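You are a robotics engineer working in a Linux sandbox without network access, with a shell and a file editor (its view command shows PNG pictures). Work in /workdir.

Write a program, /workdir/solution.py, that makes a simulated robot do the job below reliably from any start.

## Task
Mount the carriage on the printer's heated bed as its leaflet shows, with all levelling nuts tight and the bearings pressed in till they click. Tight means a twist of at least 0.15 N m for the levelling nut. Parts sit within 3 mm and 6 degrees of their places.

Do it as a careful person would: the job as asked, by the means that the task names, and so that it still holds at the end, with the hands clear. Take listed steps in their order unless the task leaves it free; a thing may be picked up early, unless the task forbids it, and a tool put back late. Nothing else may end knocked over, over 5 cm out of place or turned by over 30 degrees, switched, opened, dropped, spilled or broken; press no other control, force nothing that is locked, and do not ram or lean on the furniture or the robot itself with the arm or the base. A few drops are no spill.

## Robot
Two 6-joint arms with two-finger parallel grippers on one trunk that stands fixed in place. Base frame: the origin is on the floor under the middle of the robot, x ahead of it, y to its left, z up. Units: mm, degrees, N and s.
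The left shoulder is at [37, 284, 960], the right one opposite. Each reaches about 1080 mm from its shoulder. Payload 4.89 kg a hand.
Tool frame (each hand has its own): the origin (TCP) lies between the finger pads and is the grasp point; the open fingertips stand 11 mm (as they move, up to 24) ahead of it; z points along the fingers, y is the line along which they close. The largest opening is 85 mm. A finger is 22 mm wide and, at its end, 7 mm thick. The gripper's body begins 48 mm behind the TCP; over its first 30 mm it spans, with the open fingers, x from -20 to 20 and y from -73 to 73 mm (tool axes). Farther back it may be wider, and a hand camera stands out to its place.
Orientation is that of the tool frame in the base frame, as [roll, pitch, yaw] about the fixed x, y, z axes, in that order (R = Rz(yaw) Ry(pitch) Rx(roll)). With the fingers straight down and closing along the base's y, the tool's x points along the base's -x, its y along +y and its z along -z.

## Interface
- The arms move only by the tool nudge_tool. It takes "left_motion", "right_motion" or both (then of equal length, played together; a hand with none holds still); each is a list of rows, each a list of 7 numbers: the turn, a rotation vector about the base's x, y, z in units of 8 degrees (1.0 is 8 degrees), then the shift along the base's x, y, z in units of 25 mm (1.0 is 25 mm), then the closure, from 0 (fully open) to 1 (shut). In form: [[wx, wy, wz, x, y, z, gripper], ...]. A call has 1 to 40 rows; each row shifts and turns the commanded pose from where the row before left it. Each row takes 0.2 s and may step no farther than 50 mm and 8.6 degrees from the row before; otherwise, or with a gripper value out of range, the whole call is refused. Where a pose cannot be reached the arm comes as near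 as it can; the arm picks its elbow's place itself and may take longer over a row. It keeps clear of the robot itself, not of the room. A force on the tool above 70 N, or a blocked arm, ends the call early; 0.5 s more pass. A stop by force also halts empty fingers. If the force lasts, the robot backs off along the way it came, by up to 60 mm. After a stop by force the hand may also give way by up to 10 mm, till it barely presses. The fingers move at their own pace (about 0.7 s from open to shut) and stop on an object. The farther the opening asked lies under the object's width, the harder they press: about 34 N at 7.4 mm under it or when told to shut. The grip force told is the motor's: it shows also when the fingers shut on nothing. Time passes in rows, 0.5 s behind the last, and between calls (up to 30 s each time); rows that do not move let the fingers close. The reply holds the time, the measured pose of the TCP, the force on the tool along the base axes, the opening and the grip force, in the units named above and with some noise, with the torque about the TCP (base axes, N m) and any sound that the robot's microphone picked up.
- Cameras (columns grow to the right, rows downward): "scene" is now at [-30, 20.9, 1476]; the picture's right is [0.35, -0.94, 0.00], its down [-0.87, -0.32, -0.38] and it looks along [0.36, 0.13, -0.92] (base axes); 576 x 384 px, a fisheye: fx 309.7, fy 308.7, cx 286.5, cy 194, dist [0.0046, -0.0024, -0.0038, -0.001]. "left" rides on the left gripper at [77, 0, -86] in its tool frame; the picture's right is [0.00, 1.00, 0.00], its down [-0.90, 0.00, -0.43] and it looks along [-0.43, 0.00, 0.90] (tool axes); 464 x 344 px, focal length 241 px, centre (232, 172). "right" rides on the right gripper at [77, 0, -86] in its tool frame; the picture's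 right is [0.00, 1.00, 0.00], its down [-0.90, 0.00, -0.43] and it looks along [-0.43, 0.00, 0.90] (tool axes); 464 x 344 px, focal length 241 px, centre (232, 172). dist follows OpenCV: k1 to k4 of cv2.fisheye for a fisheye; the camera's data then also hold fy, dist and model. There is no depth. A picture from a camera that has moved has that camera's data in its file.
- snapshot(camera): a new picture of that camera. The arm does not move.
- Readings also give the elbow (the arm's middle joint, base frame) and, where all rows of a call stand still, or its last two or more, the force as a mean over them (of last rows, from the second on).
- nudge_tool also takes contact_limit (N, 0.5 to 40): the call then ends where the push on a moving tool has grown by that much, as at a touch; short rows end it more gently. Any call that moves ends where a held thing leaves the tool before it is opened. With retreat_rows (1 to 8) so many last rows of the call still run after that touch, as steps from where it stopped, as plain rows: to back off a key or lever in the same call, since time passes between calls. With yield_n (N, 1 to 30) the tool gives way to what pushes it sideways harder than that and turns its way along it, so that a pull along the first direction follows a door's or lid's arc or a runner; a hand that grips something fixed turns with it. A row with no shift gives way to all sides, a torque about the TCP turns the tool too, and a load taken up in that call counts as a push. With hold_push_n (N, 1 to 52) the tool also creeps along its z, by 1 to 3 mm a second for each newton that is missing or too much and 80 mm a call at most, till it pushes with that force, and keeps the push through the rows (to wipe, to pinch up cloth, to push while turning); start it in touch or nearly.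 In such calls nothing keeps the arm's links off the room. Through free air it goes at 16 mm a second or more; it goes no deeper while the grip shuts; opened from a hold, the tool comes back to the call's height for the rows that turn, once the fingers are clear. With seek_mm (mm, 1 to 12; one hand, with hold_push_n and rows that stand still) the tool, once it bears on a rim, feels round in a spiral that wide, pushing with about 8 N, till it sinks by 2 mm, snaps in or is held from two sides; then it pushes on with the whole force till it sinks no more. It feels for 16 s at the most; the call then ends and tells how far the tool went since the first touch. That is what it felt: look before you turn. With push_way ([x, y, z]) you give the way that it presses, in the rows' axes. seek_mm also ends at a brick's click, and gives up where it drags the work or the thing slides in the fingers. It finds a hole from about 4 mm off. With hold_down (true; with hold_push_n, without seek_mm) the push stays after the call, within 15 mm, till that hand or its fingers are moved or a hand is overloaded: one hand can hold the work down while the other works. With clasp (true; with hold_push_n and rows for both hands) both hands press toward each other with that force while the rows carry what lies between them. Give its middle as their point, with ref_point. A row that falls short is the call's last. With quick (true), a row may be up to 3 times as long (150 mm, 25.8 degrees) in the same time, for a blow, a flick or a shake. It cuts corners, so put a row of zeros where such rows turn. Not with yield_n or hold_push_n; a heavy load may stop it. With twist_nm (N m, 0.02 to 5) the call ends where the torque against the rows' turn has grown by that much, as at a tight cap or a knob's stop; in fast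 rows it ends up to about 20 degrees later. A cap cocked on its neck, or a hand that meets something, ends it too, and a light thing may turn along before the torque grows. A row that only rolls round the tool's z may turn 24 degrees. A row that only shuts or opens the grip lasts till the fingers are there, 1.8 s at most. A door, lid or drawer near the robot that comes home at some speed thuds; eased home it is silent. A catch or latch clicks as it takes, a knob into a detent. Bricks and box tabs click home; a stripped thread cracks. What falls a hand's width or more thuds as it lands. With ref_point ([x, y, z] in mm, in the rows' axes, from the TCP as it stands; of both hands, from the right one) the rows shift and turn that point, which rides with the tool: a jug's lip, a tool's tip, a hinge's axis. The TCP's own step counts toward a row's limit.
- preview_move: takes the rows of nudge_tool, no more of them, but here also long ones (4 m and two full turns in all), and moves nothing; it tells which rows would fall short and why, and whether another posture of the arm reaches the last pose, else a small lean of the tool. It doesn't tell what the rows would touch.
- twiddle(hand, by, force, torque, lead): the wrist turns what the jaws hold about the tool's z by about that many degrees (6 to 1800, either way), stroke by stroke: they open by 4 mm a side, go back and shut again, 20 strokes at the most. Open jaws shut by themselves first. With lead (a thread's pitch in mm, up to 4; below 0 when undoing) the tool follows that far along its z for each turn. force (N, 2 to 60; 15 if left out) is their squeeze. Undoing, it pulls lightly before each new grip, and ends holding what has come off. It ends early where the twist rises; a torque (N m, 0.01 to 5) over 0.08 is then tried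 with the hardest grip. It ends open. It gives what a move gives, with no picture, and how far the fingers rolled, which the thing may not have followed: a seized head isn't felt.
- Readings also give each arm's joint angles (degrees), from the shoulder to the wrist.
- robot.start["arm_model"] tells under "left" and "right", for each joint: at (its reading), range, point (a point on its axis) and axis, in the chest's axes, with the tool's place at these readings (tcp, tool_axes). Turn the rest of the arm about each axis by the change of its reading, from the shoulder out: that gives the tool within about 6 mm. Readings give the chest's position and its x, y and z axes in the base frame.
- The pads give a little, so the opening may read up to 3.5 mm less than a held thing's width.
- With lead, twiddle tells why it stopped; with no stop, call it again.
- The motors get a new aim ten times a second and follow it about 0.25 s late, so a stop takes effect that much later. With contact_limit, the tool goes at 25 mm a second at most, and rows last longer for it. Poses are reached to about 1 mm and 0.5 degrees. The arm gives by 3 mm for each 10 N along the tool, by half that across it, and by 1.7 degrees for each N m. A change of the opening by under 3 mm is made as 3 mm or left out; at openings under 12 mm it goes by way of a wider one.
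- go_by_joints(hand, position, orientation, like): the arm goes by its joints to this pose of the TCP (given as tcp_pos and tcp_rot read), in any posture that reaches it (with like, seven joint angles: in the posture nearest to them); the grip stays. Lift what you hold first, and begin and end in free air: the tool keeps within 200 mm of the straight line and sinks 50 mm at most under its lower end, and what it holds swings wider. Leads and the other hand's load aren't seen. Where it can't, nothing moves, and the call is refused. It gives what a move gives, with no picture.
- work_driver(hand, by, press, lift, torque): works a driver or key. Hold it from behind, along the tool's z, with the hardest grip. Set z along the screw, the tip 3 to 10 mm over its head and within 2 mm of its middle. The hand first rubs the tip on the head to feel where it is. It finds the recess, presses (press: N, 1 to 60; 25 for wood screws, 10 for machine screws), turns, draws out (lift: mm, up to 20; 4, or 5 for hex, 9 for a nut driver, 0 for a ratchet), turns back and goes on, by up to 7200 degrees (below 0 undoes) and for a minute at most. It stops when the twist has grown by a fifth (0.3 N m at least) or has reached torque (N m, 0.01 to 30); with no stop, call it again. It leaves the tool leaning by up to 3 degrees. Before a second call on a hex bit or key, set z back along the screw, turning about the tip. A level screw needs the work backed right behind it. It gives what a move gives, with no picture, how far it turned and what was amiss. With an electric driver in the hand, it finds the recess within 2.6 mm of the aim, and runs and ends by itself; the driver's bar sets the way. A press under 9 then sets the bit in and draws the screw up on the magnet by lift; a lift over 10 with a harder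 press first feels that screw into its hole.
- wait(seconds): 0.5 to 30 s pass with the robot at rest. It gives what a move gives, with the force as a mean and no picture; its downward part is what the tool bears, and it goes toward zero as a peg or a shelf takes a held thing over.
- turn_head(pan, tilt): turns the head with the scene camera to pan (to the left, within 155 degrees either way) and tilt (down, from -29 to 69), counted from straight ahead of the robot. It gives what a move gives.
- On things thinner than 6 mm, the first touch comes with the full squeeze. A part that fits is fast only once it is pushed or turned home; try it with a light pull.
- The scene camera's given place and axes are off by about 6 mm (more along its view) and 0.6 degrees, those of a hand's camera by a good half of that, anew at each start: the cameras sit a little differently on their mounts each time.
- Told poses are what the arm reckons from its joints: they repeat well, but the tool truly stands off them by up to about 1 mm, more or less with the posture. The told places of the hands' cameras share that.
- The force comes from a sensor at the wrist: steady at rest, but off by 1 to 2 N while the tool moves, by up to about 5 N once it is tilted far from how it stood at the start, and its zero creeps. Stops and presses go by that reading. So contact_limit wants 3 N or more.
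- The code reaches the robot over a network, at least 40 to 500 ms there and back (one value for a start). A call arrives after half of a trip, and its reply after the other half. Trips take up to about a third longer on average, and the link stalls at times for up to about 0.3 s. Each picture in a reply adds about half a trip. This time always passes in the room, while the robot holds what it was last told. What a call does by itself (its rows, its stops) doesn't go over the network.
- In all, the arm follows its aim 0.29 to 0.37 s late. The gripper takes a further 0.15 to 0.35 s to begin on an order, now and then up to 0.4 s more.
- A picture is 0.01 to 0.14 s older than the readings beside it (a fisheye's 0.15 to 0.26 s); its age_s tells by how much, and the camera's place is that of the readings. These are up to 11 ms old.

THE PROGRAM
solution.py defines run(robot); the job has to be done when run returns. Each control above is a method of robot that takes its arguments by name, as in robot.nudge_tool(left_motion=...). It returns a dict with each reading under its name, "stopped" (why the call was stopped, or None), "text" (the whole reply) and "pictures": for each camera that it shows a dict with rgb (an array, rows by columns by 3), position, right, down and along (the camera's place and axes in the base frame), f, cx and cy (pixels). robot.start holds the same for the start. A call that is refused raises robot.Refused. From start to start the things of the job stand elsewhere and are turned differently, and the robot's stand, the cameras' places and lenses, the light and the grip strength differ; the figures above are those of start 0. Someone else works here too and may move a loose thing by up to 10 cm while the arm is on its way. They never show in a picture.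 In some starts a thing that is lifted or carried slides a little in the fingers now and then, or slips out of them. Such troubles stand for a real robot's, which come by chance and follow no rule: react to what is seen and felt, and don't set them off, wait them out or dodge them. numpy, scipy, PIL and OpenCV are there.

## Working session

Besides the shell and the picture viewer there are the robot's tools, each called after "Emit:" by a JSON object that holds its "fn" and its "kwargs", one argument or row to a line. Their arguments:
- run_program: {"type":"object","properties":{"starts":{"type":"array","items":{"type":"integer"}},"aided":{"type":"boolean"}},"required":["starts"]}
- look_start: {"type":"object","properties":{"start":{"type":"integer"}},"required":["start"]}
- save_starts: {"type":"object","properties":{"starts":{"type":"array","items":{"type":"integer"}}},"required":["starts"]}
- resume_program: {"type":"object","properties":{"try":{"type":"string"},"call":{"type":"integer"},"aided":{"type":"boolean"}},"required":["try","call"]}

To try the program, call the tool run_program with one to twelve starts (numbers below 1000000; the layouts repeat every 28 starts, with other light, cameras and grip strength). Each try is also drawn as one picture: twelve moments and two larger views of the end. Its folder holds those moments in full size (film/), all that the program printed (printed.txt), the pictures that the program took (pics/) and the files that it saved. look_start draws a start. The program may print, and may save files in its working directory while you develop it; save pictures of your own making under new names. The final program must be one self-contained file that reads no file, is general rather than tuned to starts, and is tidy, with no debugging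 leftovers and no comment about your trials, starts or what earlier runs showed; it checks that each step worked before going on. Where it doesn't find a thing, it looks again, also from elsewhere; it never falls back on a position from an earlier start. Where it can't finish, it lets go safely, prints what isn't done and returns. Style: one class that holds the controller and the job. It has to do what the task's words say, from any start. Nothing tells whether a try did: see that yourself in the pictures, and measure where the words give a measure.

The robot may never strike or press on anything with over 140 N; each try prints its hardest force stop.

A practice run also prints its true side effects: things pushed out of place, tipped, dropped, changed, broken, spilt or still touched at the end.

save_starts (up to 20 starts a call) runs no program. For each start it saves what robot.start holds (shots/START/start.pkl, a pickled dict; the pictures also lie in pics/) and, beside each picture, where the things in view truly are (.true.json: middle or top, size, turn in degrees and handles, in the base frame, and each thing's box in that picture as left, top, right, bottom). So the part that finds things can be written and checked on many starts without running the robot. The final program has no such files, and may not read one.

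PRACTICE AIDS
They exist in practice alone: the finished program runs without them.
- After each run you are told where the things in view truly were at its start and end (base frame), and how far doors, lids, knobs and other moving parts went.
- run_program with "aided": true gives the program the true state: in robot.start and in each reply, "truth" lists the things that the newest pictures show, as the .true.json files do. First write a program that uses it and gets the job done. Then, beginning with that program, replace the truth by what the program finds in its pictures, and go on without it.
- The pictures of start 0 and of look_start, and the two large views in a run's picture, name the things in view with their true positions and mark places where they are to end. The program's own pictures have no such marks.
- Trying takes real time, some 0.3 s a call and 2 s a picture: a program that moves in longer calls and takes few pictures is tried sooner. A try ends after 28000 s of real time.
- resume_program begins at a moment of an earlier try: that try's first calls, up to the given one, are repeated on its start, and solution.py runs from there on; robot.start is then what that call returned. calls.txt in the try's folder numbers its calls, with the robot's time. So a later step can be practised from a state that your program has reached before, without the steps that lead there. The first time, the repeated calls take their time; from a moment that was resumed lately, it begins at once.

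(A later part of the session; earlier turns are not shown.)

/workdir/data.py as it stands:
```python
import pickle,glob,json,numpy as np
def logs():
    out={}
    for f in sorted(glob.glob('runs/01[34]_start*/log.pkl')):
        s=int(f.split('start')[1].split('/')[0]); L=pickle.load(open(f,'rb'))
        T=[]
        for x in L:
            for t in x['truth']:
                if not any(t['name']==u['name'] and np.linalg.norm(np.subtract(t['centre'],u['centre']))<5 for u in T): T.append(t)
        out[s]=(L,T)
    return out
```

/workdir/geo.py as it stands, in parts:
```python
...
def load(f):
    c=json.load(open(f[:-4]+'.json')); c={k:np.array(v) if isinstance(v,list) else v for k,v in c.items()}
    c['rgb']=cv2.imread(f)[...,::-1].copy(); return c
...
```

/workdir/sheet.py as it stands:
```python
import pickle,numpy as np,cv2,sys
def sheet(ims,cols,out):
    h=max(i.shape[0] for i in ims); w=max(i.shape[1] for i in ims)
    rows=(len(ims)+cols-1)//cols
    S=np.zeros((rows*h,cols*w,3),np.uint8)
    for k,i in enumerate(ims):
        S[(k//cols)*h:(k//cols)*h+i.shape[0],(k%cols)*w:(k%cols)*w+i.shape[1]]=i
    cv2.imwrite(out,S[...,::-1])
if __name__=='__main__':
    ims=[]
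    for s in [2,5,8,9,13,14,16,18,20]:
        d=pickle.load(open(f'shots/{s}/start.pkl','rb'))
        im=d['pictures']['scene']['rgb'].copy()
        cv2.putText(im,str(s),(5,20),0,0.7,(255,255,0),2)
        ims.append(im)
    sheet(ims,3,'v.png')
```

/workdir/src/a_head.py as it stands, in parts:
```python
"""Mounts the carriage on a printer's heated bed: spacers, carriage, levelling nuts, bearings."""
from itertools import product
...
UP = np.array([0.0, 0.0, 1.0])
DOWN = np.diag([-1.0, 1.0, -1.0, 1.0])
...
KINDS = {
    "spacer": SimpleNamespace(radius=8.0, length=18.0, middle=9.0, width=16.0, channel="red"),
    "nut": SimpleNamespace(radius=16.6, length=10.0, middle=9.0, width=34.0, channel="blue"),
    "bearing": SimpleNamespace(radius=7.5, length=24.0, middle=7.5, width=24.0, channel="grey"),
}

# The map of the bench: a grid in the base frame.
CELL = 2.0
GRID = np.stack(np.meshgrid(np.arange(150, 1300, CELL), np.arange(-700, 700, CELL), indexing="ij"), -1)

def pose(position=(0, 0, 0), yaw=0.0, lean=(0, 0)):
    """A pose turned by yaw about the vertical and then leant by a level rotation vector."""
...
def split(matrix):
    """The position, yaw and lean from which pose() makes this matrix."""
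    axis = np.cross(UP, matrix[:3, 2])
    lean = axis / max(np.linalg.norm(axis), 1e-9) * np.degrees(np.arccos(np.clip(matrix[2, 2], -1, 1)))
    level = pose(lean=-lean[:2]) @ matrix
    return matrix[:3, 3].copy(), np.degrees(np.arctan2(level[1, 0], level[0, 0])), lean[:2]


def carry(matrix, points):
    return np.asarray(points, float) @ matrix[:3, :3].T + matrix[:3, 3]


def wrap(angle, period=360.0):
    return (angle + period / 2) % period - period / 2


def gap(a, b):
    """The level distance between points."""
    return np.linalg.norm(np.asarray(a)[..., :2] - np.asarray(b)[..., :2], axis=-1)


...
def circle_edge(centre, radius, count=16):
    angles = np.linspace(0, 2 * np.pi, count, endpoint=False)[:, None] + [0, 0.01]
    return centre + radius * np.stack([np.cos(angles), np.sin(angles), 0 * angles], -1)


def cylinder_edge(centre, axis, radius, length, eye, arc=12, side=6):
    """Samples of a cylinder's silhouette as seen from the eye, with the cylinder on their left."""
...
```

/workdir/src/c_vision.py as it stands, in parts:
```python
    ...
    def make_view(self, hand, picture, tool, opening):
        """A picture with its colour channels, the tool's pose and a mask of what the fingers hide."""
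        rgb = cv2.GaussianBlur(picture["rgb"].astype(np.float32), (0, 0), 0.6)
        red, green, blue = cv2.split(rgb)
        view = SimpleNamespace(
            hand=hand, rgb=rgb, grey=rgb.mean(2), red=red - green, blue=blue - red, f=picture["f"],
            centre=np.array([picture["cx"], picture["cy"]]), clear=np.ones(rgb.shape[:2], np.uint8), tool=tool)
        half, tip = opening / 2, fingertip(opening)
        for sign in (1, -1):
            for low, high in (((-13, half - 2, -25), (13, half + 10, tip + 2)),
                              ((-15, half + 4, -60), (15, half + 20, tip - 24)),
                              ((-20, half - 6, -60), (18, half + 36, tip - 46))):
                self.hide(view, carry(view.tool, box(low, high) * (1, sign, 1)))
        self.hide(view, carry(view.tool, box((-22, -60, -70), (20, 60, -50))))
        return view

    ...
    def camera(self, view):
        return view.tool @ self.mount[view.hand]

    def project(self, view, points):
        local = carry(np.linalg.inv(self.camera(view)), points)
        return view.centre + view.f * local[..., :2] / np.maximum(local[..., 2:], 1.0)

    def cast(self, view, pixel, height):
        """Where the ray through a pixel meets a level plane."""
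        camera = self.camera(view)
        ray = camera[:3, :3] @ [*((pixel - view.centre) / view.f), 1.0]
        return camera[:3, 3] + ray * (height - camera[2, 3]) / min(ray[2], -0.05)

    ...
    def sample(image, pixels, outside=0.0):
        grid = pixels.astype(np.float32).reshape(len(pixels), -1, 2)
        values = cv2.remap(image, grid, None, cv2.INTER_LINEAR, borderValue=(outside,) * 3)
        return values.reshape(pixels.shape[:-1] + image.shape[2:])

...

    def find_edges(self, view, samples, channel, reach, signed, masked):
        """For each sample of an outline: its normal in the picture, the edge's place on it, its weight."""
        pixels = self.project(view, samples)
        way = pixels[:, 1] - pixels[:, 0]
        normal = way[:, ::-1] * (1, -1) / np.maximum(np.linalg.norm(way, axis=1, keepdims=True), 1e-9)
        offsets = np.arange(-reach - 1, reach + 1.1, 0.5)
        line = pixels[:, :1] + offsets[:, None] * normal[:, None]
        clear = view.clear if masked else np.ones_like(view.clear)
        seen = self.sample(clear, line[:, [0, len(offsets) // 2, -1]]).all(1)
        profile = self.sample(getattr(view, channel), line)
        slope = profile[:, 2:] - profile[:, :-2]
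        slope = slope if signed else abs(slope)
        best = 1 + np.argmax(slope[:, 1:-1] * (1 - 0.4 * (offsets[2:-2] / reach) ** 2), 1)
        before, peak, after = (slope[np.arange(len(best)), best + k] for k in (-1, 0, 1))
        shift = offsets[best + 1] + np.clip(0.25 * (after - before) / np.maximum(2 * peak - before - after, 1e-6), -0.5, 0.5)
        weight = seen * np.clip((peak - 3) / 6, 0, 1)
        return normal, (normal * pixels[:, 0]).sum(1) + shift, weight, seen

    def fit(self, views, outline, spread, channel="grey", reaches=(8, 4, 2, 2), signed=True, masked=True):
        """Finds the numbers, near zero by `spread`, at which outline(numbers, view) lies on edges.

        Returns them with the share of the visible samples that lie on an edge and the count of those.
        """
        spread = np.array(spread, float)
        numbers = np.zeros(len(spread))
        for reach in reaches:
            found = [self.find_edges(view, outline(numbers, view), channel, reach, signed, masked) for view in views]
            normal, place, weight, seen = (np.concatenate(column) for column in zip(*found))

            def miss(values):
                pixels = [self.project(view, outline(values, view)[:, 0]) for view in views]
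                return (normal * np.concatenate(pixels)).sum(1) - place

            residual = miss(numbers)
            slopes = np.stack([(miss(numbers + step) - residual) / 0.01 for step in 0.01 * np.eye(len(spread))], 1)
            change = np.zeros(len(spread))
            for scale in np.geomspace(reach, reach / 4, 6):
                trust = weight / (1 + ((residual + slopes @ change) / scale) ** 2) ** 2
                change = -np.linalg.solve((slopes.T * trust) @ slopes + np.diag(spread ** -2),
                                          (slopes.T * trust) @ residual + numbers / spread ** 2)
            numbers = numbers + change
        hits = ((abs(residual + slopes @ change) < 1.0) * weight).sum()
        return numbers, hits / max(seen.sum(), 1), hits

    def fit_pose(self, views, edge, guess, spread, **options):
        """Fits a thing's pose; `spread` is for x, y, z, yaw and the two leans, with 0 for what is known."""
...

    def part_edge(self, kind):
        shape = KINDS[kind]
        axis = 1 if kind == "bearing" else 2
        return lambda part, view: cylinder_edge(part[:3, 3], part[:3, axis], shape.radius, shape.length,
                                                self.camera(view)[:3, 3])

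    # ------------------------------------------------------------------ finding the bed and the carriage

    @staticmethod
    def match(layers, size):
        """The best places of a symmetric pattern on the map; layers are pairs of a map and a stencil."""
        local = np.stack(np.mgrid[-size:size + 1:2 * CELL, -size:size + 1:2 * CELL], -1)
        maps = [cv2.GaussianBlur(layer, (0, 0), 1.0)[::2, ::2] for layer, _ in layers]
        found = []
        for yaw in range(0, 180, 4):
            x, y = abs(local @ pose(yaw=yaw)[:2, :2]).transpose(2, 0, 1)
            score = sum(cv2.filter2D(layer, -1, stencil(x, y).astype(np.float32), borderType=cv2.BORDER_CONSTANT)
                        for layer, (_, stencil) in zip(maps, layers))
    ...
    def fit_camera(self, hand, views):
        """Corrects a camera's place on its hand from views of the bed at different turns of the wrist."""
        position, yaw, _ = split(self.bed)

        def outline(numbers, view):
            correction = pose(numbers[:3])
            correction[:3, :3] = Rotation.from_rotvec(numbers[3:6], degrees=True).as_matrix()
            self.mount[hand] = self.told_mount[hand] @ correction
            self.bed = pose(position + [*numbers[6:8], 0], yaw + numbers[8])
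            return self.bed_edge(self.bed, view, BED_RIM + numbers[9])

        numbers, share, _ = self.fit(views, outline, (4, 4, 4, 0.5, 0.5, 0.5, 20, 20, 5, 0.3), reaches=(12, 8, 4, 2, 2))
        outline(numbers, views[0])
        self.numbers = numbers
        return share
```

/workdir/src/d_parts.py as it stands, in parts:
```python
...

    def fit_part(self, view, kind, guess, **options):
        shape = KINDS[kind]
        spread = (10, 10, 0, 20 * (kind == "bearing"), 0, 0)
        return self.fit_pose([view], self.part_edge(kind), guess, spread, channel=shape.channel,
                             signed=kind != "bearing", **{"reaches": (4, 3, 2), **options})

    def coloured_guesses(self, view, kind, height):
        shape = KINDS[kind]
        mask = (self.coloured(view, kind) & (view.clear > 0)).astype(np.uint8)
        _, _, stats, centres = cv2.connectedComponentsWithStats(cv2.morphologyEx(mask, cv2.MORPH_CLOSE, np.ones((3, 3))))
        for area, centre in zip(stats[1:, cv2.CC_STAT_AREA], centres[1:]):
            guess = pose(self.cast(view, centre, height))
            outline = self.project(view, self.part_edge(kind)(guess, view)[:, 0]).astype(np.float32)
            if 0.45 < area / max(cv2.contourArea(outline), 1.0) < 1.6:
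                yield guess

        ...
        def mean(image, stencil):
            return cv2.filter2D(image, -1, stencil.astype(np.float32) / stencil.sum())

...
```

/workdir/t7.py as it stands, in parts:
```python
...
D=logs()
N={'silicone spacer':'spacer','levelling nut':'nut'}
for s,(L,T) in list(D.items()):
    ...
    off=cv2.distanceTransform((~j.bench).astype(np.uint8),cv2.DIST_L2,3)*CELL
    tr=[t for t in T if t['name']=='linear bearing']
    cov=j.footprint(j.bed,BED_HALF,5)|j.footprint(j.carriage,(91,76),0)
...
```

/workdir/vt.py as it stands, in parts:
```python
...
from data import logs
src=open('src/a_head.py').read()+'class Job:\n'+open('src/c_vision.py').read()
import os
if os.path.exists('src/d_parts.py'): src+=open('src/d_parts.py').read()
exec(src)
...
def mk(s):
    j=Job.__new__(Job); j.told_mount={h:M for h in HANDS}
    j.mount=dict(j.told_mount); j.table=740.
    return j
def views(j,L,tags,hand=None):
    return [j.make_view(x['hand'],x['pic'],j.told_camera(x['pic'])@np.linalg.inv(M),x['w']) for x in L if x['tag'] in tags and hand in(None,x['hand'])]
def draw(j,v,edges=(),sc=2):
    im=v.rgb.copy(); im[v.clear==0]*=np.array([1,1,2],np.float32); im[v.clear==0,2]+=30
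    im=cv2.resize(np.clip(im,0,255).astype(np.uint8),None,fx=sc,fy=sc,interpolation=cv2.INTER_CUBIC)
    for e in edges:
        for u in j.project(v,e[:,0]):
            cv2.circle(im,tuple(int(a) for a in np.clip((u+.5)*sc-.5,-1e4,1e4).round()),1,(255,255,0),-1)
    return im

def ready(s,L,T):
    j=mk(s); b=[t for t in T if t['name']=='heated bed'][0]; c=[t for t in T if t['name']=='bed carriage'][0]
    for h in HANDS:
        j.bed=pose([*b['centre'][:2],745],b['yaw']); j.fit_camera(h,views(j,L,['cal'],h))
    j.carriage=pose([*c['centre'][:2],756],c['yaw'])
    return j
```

View /workdir/v.png

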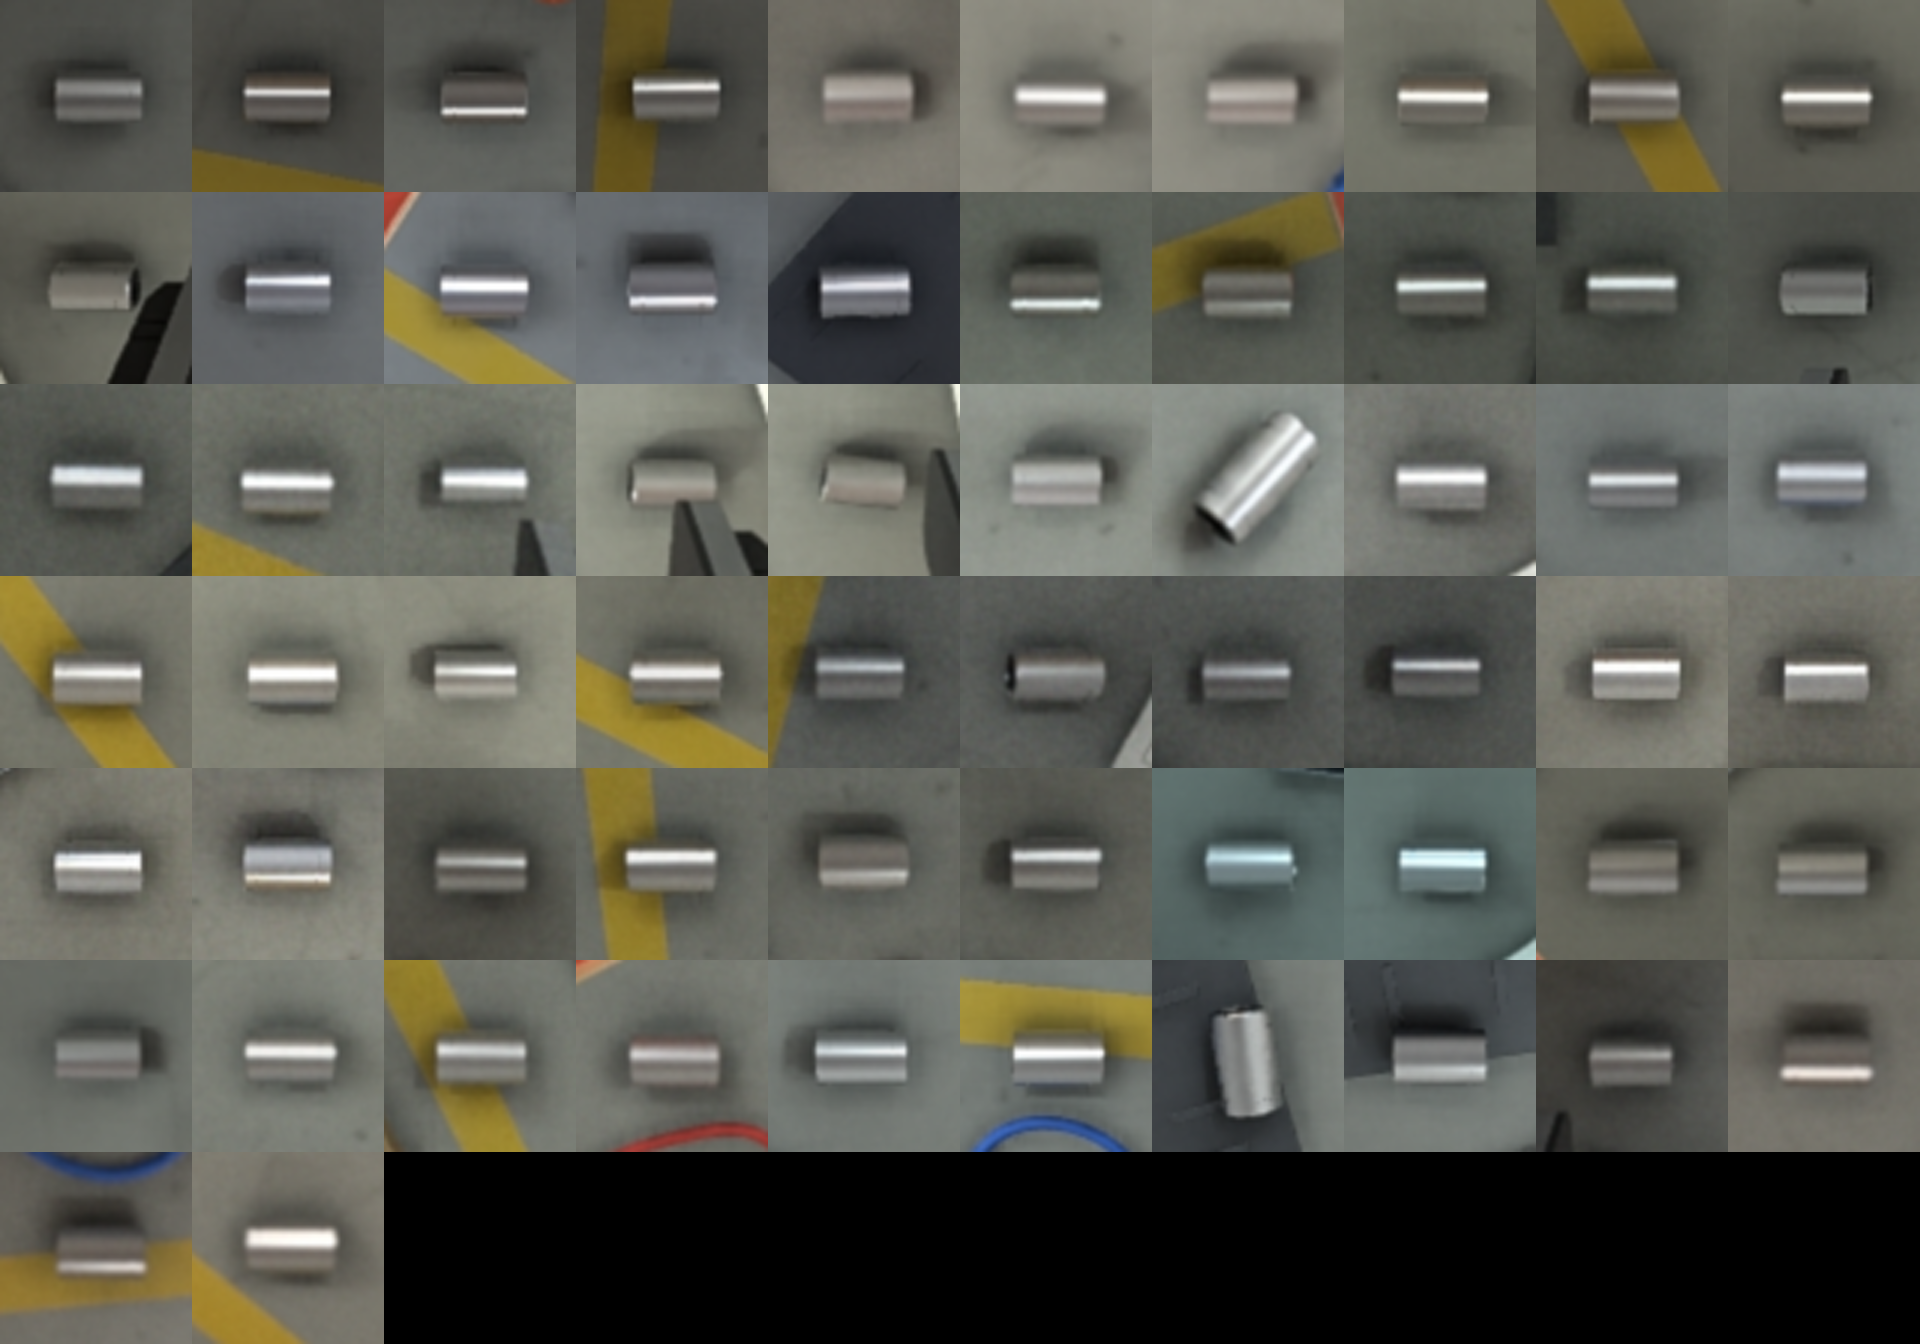

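```bash
cd /workdir && python3 - <<'E'
import re
s=open('src/c_vision.py').read()
s=s.replace('''        red, green, blue = cv2.split(rgb)
        view = SimpleNamespace(
            hand=hand, rgb=rgb, grey=rgb.mean(2), red=red - green, blue=blue - red, f=picture["f"],
            centre=np.array([picture["cx"], picture["cy"]]), clear=np.ones(rgb.shape[:2], np.uint8), tool=tool)
''','''        red, green, blue = cv2.split(rgb)
        view = SimpleNamespace(
            hand=hand, tool=tool, f=picture["f"], centre=np.array([picture["cx"], picture["cy"]]), rgb=rgb,
            grey=rgb.mean(2), red=red - green, blue=blue - red, steel=80 * np.log(rgb.min(2) + 10),
            clear=np.ones(rgb.shape[:2], np.uint8))
''')
s=s.replace('''    def find_edges(self, view, samples, channel, reach, signed, masked):
        """For each sample of an outline: its normal in the picture, the edge's place on it, its weight."""
        pixels = self.project(view, samples)
        way = pixels[:, 1] - pixels[:, 0]
        normal = way[:, ::-1] * (1, -1) / np.maximum(np.linalg.norm(way, axis=1, keepdims=True), 1e-9)
        offsets = np.arange(-reach - 1, reach + 1.1, 0.5)
        line = pixels[:, :1] + offsets[:, None] * normal[:, None]
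''','''    def trace(self, view, samples):
        """An outline's pixels, and its normals toward the brighter side."""
        pixels = self.project(view, samples)
        way = pixels[:, 1] - pixels[:, 0]
        return pixels[:, 0], way[:, ::-1] * (1, -1) / np.maximum(np.linalg.norm(way, axis=1, keepdims=True), 1e-9)

    def find_edges(self, view, samples, channel, reach, masked):
        """For each sample of an outline: its normal in the picture, the edge's place on it, its weight."""
        pixels, normal = self.trace(view, samples)
        offsets = np.arange(-reach - 1, reach + 1.1, 0.5)
        line = pixels[:, None] + offsets[:, None] * normal[:, None]
''')
s=s.replace("        slope = slope if signed else abs(slope)\n","").replace("(normal * pixels[:, 0]).sum(1) + shift","(normal * pixels).sum(1) + shift")
s=s.replace("signed=True, masked=True","masked=True").replace("reach, signed, masked) for","reach, masked) for")
s=s.replace("        self.numbers = numbers\n","")
open('src/c_vision.py','w').write(s)
s=open('src/a_head.py').read()
s=s.replace('width=24.0, channel="grey"','width=24.0, channel="steel"')
open('src/a_head.py','w').write(s)
s=open('src/d_parts.py').read()
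a=s.index("    def fit_part"); b=s.index("    def coloured_guesses")
s=s[:a]+'''    def fit_part(self, views, kind, guess, rise=0.0, **options):
        spread = (10, 10, rise, 20 * (kind == "bearing"), 0, 0)
        return self.fit_pose(views, self.part_edge(kind), guess, spread, channel=KINDS[kind].channel,
                             **{"reaches": (2, 1.5, 1.5), **options})

    def search_part(self, view, kind, guess, reach):
        """Slides a part's outline over the picture by up to `reach` pixels; gives its best pose and score."""
        shifts = np.stack(np.mgrid[-reach:reach + 1, -reach:reach + 1], -1).reshape(-1, 1, 2)
        found = []
        for turn in range(-20, 21, 4) if kind == "bearing" else [0]:
            part = guess @ pose(yaw=turn)
            pixels, normal = self.trace(view, self.part_edge(kind)(part, view))
            inner, outer = (self.sample(getattr(view, KINDS[kind].channel), pixels + shifts + sign * normal)
                            for sign in (1, -1))
            score = np.tanh((inner - outer) / 15).mean(1)
            part[:3, 3] = self.cast(view, self.project(view, part[:3, 3]) + shifts[score.argmax(), 0], part[2, 3])
            found.append((part, score.max()))
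        return max(found, key=lambda entry: entry[1])

'''+s[b:]
open('src/d_parts.py','w').write(s)
E
cat > t9.py <<'E'
from vt import *
from sheet import sheet
D=logs(); ims=[]; rng=np.random.default_rng(0); R={}
N={'linear bearing':'bearing','levelling nut':'nut','silicone spacer':'spacer'}
import os
M_=pickle.load(open('cal.pkl','rb')) if os.path.exists('cal.pkl') else {}
for s,(L,T) in list(D.items()):
    if s not in M_:
        j=ready(s,L,T); M_[s]=(j.mount,j.bed,j.carriage)
    j=mk(s); j.mount,j.bed,j.carriage=M_[s]
    for name,kind in N.items():
      tr=[t for t in T if t['name']==name]
      for v in views(j,L,[name]):
        t=min(tr,key=lambda t:gap(t['centre'],v.tool[:3,3]))
        z=740+KINDS[kind].middle+(t['foot_top_z'][0]-740)
        g=pose([*(t['centre'][:2]+rng.uniform(-7,7,2)),z],t['yaw']+90+rng.uniform(-12,12))
        p,sc=j.search_part(v,kind,g,20)
        q,sh,h=j.fit_part([v],kind,p)
        e=(q[:3,3]-t['centre'])@pose(yaw=t['yaw']+90)[:3,:3]; ey=wrap(split(q)[1]-t['yaw']-90,180)
        e0=(p[:3,3]-t['centre'])@pose(yaw=t['yaw']+90)[:3,:3]
        # false score
        g2=g.copy(); g2[:2,3]+=[-38,0]; f=j.search_part(v,kind,g2,20)[1]
        R.setdefault(kind,[]).append([*e[:2],ey*(kind=='bearing'),sc,sh,f,*e0[:2]])
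        if kind=='bearing':
            u=j.project(v,np.array(t['centre'])).round().astype(int)*3
            im=draw(j,v,[j.part_edge(kind)(q,v)],3); im=np.pad(im,((99,99),(99,99),(0,0)))[u[1]+24:u[1]+174,u[0]+24:u[0]+174].copy()
            cv2.putText(im,'%.1f %.1f %.0f %.2f'%(e[0],e[1],ey,sc),(2,12),0,.4,(255,255,0)); ims.append(im)
pickle.dump(M_,open('cal.pkl','wb'))
for k,r in R.items():
    r=np.array(r); print(k,len(r),'std',r.std(0),'\n min',r.min(0),'\n max',r.max(0),'\n false',np.sort(r[:,5])[-8:],'true',np.sort(r[:,3])[:8])
sheet(ims,11,'v.png')
E
python3 t9.py
```

```text
bearing 62 std [3.4  2.77 5.21 0.11 0.13 0.1  3.23 2.77] 
 min [-15.59 -21.21 -31.19   0.36   0.     0.05 -15.59 -21.21] 
 max [ 6.18  1.67 13.58  0.91  0.83  0.47  6.08  1.73] 
 false [0.36 0.36 0.38 0.4  0.4  0.42 0.45 0.47] true [0.36 0.39 0.4  0.4  0.4  0.4  0.41 0.41]
nut 16 std [0.63 0.84 0.   0.01 0.04 0.11 0.74 0.88] 
 min [-0.97 -2.05 -0.    0.97  0.89  0.04 -1.27 -2.15] 
 max [ 0.94  1.05 -0.    1.    1.    0.37  1.45  1.04] 
 false [0.2  0.21 0.23 0.24 0.27 0.34 0.35 0.37] true [0.97 0.99 0.99 0.99 0.99 0.99 0.99 0.99]
spacer 14 std [0.59 0.62 0.   0.01 0.02 0.13 0.65 0.67] 
 min [-1.02 -1.1   0.    0.98  0.94  0.02 -1.09 -1.04] 
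 max [0.93 1.07 0.   1.   1.   0.39 1.07 0.83] 
 false [0.05 0.08 0.23 0.25 0.25 0.26 0.36 0.39] true [0.98 0.98 0.98 0.98 0.98 0.98 0.99 0.99]
```

View /workdir/v.png

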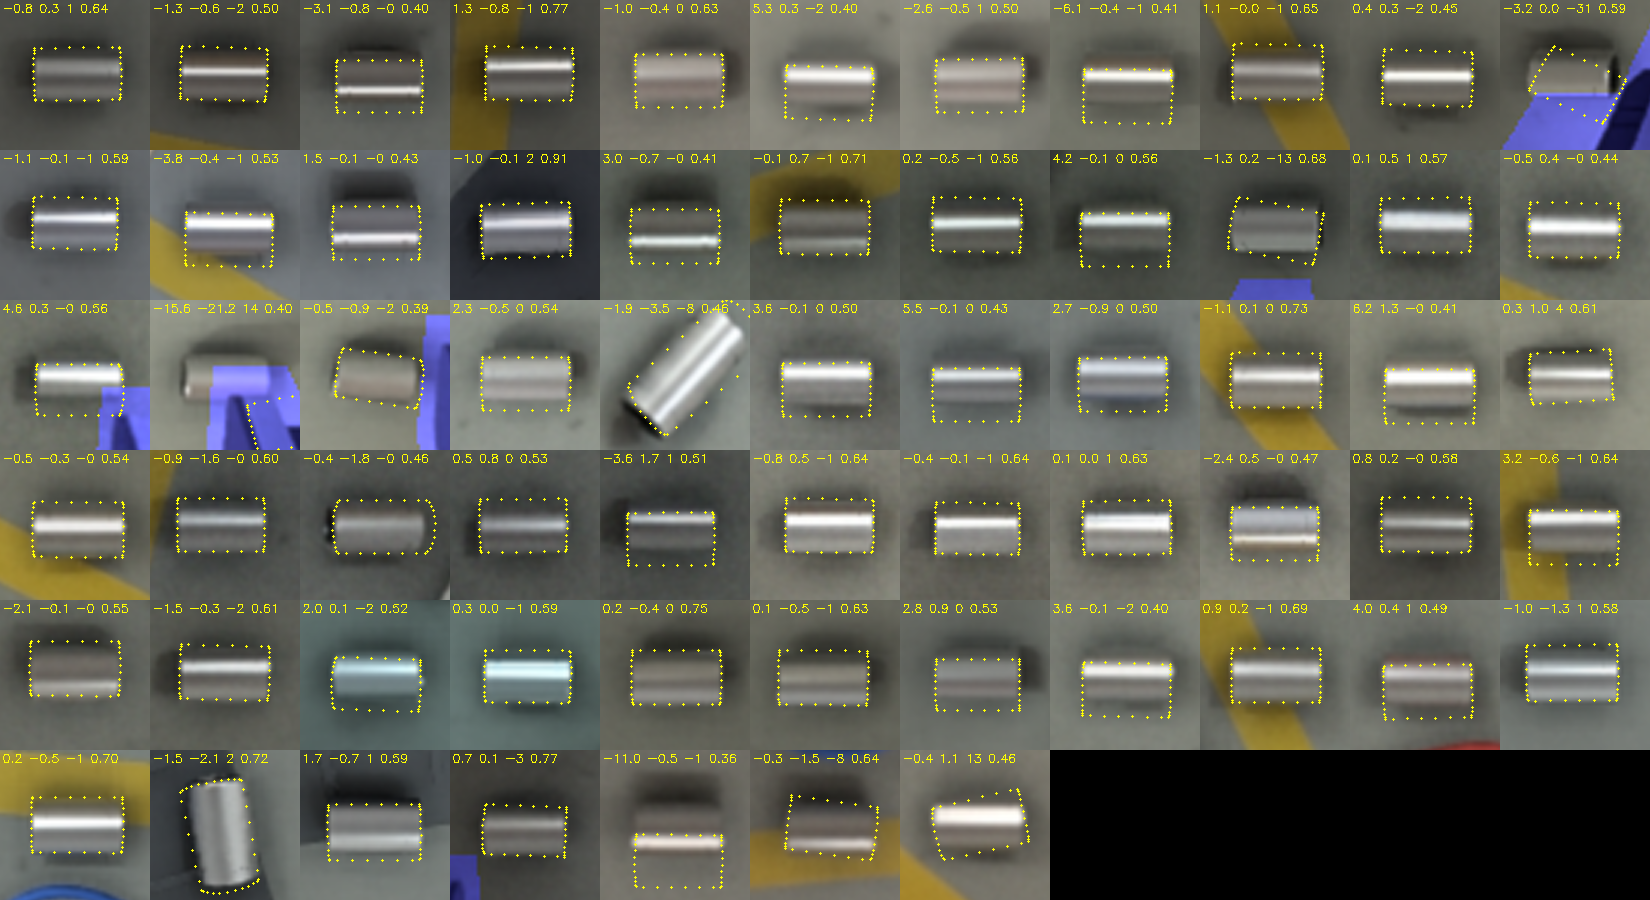

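```bash
cd /workdir && ls runs/012_start8/pics | grep png | tr '\n' ' '; python3 - <<'E'
import glob,cv2,numpy as np
from sheet import sheet
fs=sorted(glob.glob('runs/012_start8/pics/*_right.png'))
ims=[]
for f in fs[-24:]:
    im=cv2.imread(f)[...,::-1][170:300,150:314]
    im=cv2.resize(im,None,fx=2,fy=2,interpolation=cv2.INTER_CUBIC); cv2.putText(im,f[-13:-4],(2,12),0,.5,(255,255,0)); ims.append(im)
sheet(ims,6,'v.png')
E
```

```text
108_right.png 133_right.png 145_right.png 149_right.png 153_right.png 155_right.png 159_right.png 161_right.png 163_right.png 168_right.png 172_right.png 176_right.png 178_right.png 182_right.png 184_right.png 186_right.png 190_right.png 195_right.png 199_right.png 201_right.png 204_right.png 206_right.png 208_right.png 213_right.png 217_right.png 225_right.png 
```

View /workdir/v.png

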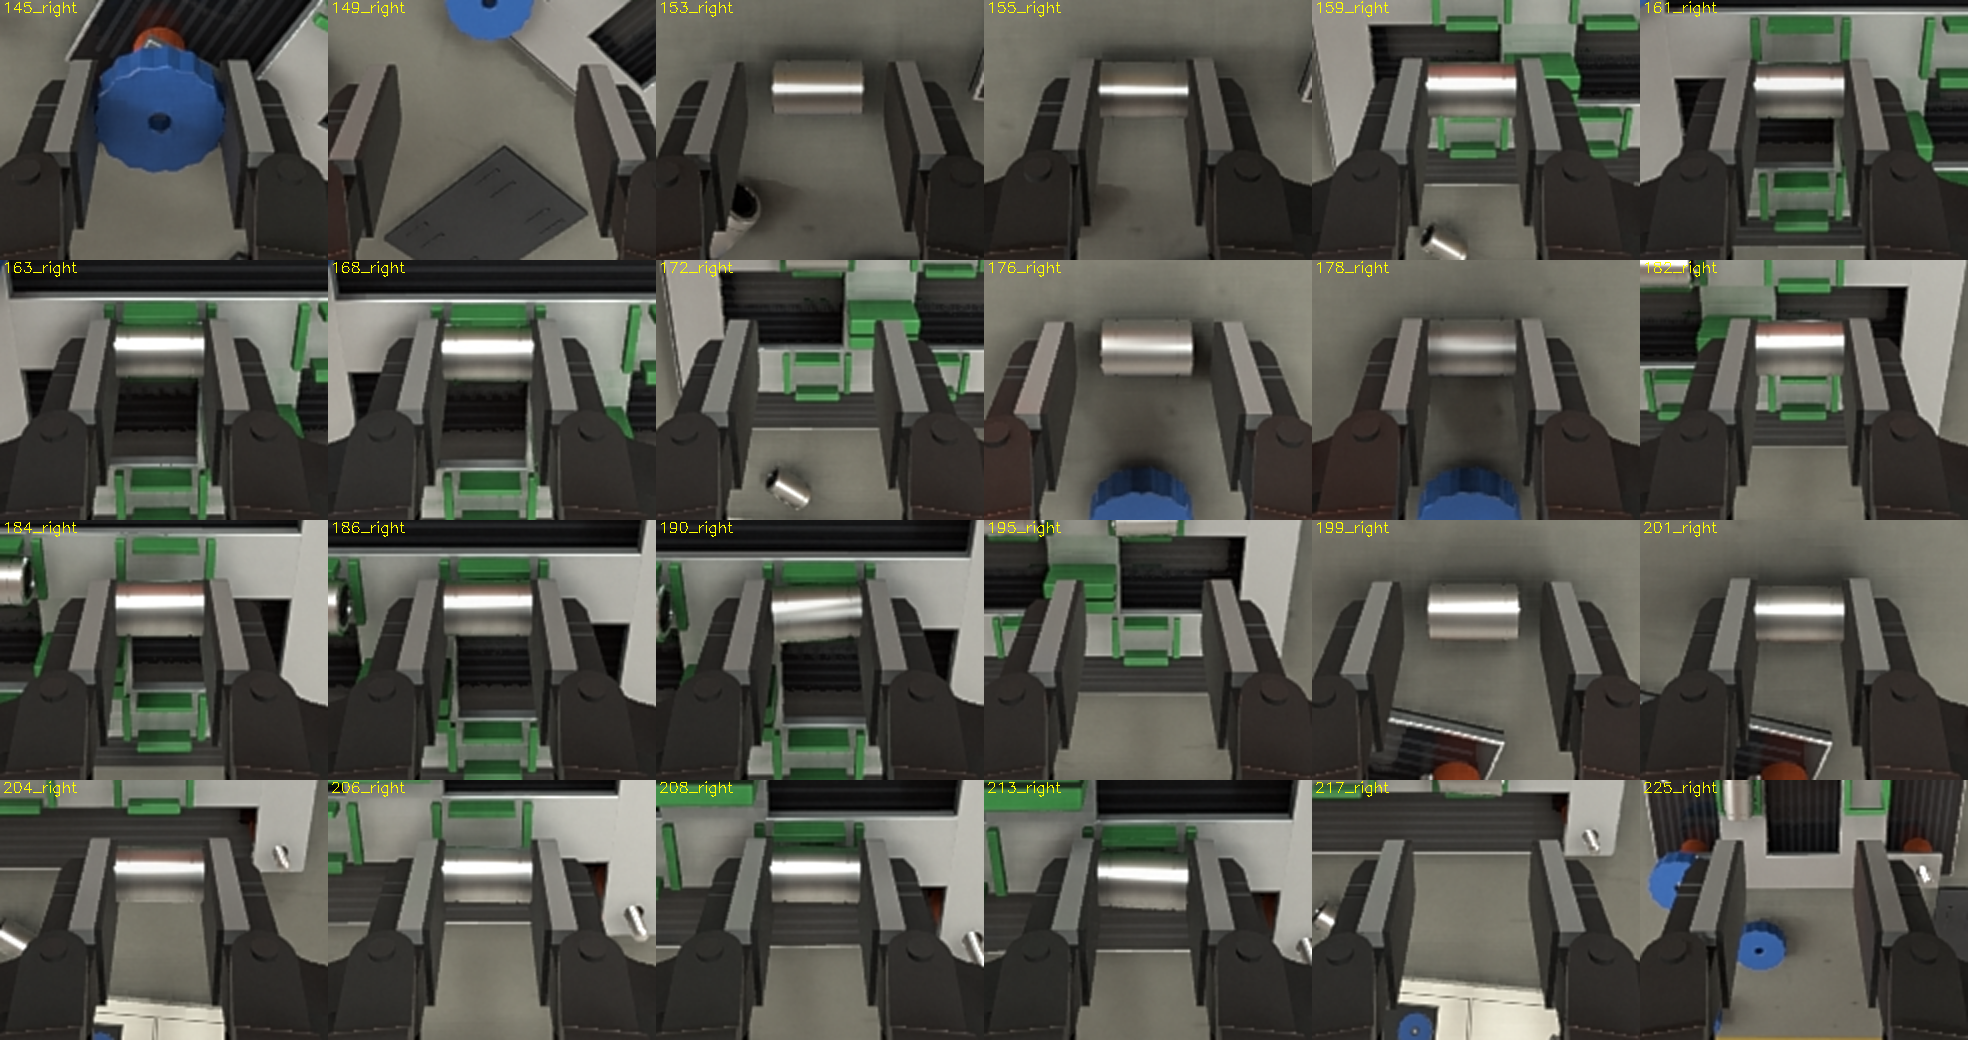

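```bash
cd /workdir && cat > t10.py <<'E'
from vt import *
from sheet import sheet
D=logs(); ims=[]; rng=np.random.default_rng(0); M_=pickle.load(open('cal.pkl','rb'))
C=[]
for s,(L,T) in list(D.items()):
    j=mk(s); j.mount,j.bed,j.carriage=M_[s]
    tr=[t for t in T if t['name']=='linear bearing']
    for v in views(j,L,['linear bearing']):
        t=min(tr,key=lambda t:gap(t['centre'],v.tool[:3,3]))
        if gap(t['centre'],v.tool[:3,3])>25 or abs(wrap(split(v.tool@DOWN)[1]-t['yaw']-90,180))>8: continue
        z=747.5+(t['foot_top_z'][0]-740)
        C.append((j,v,t,pose([*(t['centre'][:2]+rng.uniform(-7,7,2)),z],t['yaw']+90+rng.uniform(-12,12))))
print(len(C))
def search(j,v,guess,sat,ws,we,d,ch,reach=20):
    shifts = np.stack(np.mgrid[-reach:reach + 1, -reach:reach + 1], -1).reshape(-1, 1, 2)
    found=[]
    img={'min':v.steel,'grey':80*np.log(v.grey+10)}[ch]
    for turn in range(-20,21,4):
        part=guess@pose(yaw=turn)
        E=j.part_edge('bearing')(part,v)
        px,n=j.trace(v,E)
        w=np.r_[np.full(12,1.),np.full(6,ws),np.full(12,1.),np.full(6,ws)]
        ex=[];en=[]
        for a in (0,18):
            for k,k2 in ((a,a+11),(a+11,a)):
                u=px[k]-px[k2]
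                for f in (.15,.25,.35): ex.append(px[k]+f*u); en.append(n[a+6])
        px=np.r_[px,ex]; n=np.r_[n,en]; w=np.r_[w,np.full(12,-we)]
        inner,outer=(j.sample(img,px+shifts+sg*n*d) for sg in (1,-1))
        sc=np.tanh((inner-outer)/sat); sc[:,36:]=abs(sc[:,36:]); sc=sc@w/w[:36].sum()
        part[:3, 3] = j.cast(v, j.project(v, part[:3, 3]) + shifts[sc.argmax(), 0], part[2, 3])
        found.append((part,sc.max()))
    return max(found,key=lambda e:e[1])
for sat,ws,we,d,ch in [(15,1,0,1,'min'),(8,1,0,1,'min'),(4,1,0,1,'min'),(8,0,1,1,'min'),(8,.3,1,1,'min'),(4,.3,1,1,'min'),(8,.3,1,1.5,'min'),(15,.3,1,1.5,'min'),(8,.5,.5,1.5,'min'),(8,.3,1,1.5,'grey'),(4,.5,.5,1,'grey'),(8,.3,.5,2,'min')]:
    R=[]
    for j,v,t,g in C:
        p,sc=search(j,v,g,sat,ws,we,d,ch)
        e=(p[:3,3]-t['centre'])@pose(yaw=t['yaw']+90)[:3,:3]; R.append([*e[:2],wrap(split(p)[1]-t['yaw']-90,180),sc])
    R=np.array(R); print(sat,ws,we,d,ch,R.std(0),np.sort(abs(R[:,0]))[-8:],abs(R[:,2]).max().round(),R[:,3].min().round(2))
E
python3 t10.py
```

```text
51
15 1 0 1 min [2.58 0.64 3.56 0.11] [ 3.47  3.91  3.95  4.67  5.16  5.62  6.39 10.57] 10.0 0.36
8 1 0 1 min [3.67 2.   5.06 0.13] [ 2.2   2.37  2.56  3.75  3.91  3.95  4.03 24.31] 27.0 0.4
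4 1 0 1 min [4.05 2.   5.22 0.15] [ 2.37  2.95  3.75  3.91  3.95  4.95 11.9  24.31] 27.0 0.39
8 0 1 1 min [2.37 0.69 6.39 0.12] [3.17 3.75 3.77 3.95 4.56 4.82 4.95 5.21] 27.0 0.28
8 0.3 1 1 min [2.18 0.73 6.03 0.12] [3.12 3.75 3.77 3.91 3.95 4.56 4.95 6.12] 27.0 0.27
4 0.3 1 1 min [4.61 4.09 7.15 0.14] [ 2.78  3.75  3.87  3.91  3.95  4.95 19.64 23.32] 27.0 0.15
8 0.3 1 1.5 min [3.85 2.1  7.55 0.13] [ 2.78  2.95  3.75  3.95  4.56  4.82  4.95 24.31] 27.0 0.2
15 0.3 1 1.5 min [2.33 0.73 6.49 0.12] [3.47 4.56 4.67 4.69 4.82 4.89 4.95 6.12] 27.0 0.25
8 0.5 0.5 1.5 min [3.77 1.99 6.86 0.14] [ 2.55  2.95  3.75  3.91  3.95  4.56  4.95 24.31] 27.0 0.32
8 0.3 1 1.5 grey [3.09 2.72 6.86 0.13] [ 3.3   3.75  3.95  3.99  4.56  4.82  4.95 17.33] 27.0 0.23
4 0.5 0.5 1 grey [1.74 0.73 3.51 0.14] [2.4  2.55 2.78 3.75 3.87 3.91 3.95 4.95] 10.0 0.32
8 0.3 0.5 2 min [3.78 2.11 7.28 0.14] [ 2.93  2.95  3.75  3.91  3.95  4.56  4.95 24.31] 27.0 0.28
```

```bash
cd /workdir && cat > t11.py <<'E'
from vt import *
from sheet import sheet
D=logs(); ims=[]; M_=pickle.load(open('cal.pkl','rb')); C=[]
for s,(L,T) in list(D.items()):
    j=mk(s); j.mount,j.bed,j.carriage=M_[s]
    tr=[t for t in T if t['name']=='linear bearing']
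    for v in views(j,L,['linear bearing','levelling nut','silicone spacer','bed carriage','cal','fine']):
      eye=j.camera(v)[:3,3]
      for t in tr:
        p=pose([*t['centre'][:2],747.5+(t['foot_top_z'][0]-740)],t['yaw']+90)
        d=eye-p[:3,3]; r=np.linalg.norm(d); c=abs(d@p[:3,1])/r; u=j.project(v,p[:3,3])
        if r<250 and c>0.4 and 25<u[0]<440 and 25<u[1]<320 and j.sample(v.clear,u[None]+np.array([[-15,0],[15,0],[0,15],[0,-15]])[:,None]).all():
            C.append((s,v,p,r,c))
            u=u.round().astype(int)
            im=cv2.resize(np.pad(v.rgb,((40,40),(40,40),(0,0)))[u[1]+15:u[1]+65,u[0]+15:u[0]+65].astype(np.uint8),None,fx=3,fy=3,interpolation=cv2.INTER_CUBIC)
            cv2.putText(im,'%d %.2f'%(r,c),(2,12),0,.4,(255,255,0)); ims.append(im)
print(len(C)); sheet(ims[:66],11,'v.png')
E
python3 t11.py
```

```text
27
```

View /workdir/v.png

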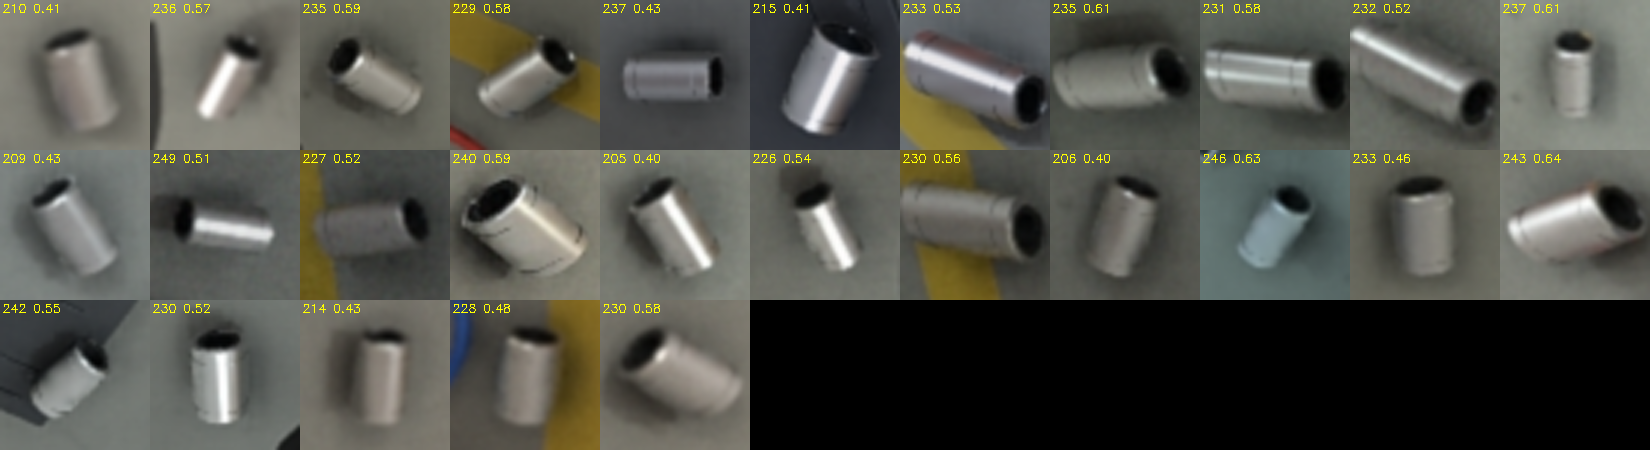

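```bash
cd /workdir && python3 - <<'E'
s=open('src/c_vision.py').read()
a=s.index("    def part_edge"); b=s.index("    # ------------------------------------------------------------------ finding the bed")
s=s[:a]+'''    def part_edge(self, kind):
        """A part's silhouette; a bearing's with the dark seal at the end that faces the camera."""
        shape = KINDS[kind]

        def edge(part, view):
            eye = self.camera(view)[:3, 3]
            axis = part[:3, 1 if kind == "bearing" else 2]
            outline = cylinder_edge(part[:3, 3], axis, shape.radius, shape.length, eye)
            if kind != "bearing":
                return outline
            end = 1 if (eye - part[:3, 3]) @ axis > 0 else -1
            seal = circle_edge(UP * shape.length / 2, SEAL_RADIUS, 24)[:, ::-1]
            return np.concatenate([outline[:18], outline[30:], carry(part @ pose(lean=(-90 * end, 0)), seal)])

        return edge

'''+s[b:]
open('src/c_vision.py','w').write(s)
s=open('src/a_head.py').read()
s=s.replace('''}

# The map''','''}
SEAL_RADIUS = 6.3

# The map''')
open('src/a_head.py','w').write(s)
E
cat >> t11.py <<'E'
import vt
rng=np.random.default_rng(0)
G=[p@pose([*rng.uniform(-7,7,2),0],rng.uniform(-12,12)) for s,v,p,r,c in C]
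for rad in (5.5,6,6.5,7,6.3):
  vt.SEAL_RADIUS=rad; R=[]; ims=[]
  for (s,v,p,r,c),g in zip(C,G):
    j=mk(s); j.mount,j.bed,j.carriage=M_[s]
    q0,sc=j.search_part(v,'bearing',g,20); q,sh,h=j.fit_part([v],'bearing',q0)
    e=np.linalg.inv(p)@q; f=j.search_part(v,'bearing',g@pose([45,0,0]),20)[1]
    R.append([*e[:2,3],split(e)[1],split(np.linalg.inv(p)@q0)[1],sc,sh,f])
    u=j.project(v,p[:3,3]).round().astype(int)*3
    im=draw(j,v,[j.part_edge('bearing')(q,v)],3); im=np.pad(im,((99,99),(99,99),(0,0)))[u[1]+24:u[1]+174,u[0]+24:u[0]+174].copy()
    cv2.putText(im,'%.1f %.1f %.0f %.2f'%(*R[-1][:3],sc),(2,12),0,.4,(255,255,0)); ims.append(im)
  R=np.array(R); print(rad,R.std(0),R.mean(0),R.min(0),R.max(0))
sheet(ims,9,'v.png')
E
python3 t11.py
```

```text
27
5.5 [0.99 0.8  3.47 3.6  0.07 0.11 0.1 ] [-0.19 -0.17 -0.06 -0.03  0.77  0.69  0.28] [-2.8  -1.44 -8.93 -5.75  0.66  0.36  0.05] [1.8  1.83 7.25 7.61 0.94 0.89 0.44]
6 [1.03 0.73 3.58 3.2  0.07 0.1  0.1 ] [-0.04 -0.25 -1.08 -1.51  0.76  0.63  0.28] [-2.71 -1.45 -6.06 -5.75  0.61  0.39  0.05] [ 2.29  1.24 10.45  5.91  0.93  0.88  0.43]
6.5 [0.87 0.71 5.46 3.31 0.07 0.08 0.1 ] [ 0.11 -0.21 -1.8  -1.07  0.73  0.53  0.28] [ -1.38  -1.16 -15.9   -5.75   0.54   0.36   0.06] [ 2.57  1.4  10.98  5.91  0.87  0.79  0.47]
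7 [1.45 0.94 4.76 3.3  0.07 0.09 0.1 ] [-0.19 -0.03 -1.47 -1.36  0.67  0.47  0.27] [-4.98 -1.27 -9.92 -6.6   0.51  0.31  0.06] [2.62 2.36 7.42 5.   0.79 0.69 0.49]
6.3 [0.89 0.78 4.87 3.23 0.07 0.09 0.1 ] [ 0.05 -0.16 -1.92 -1.36  0.75  0.57  0.28] [ -1.46  -1.17 -14.94  -5.75   0.58   0.42   0.05] [ 2.46  1.49 11.13  5.91  0.89  0.81  0.46]
```

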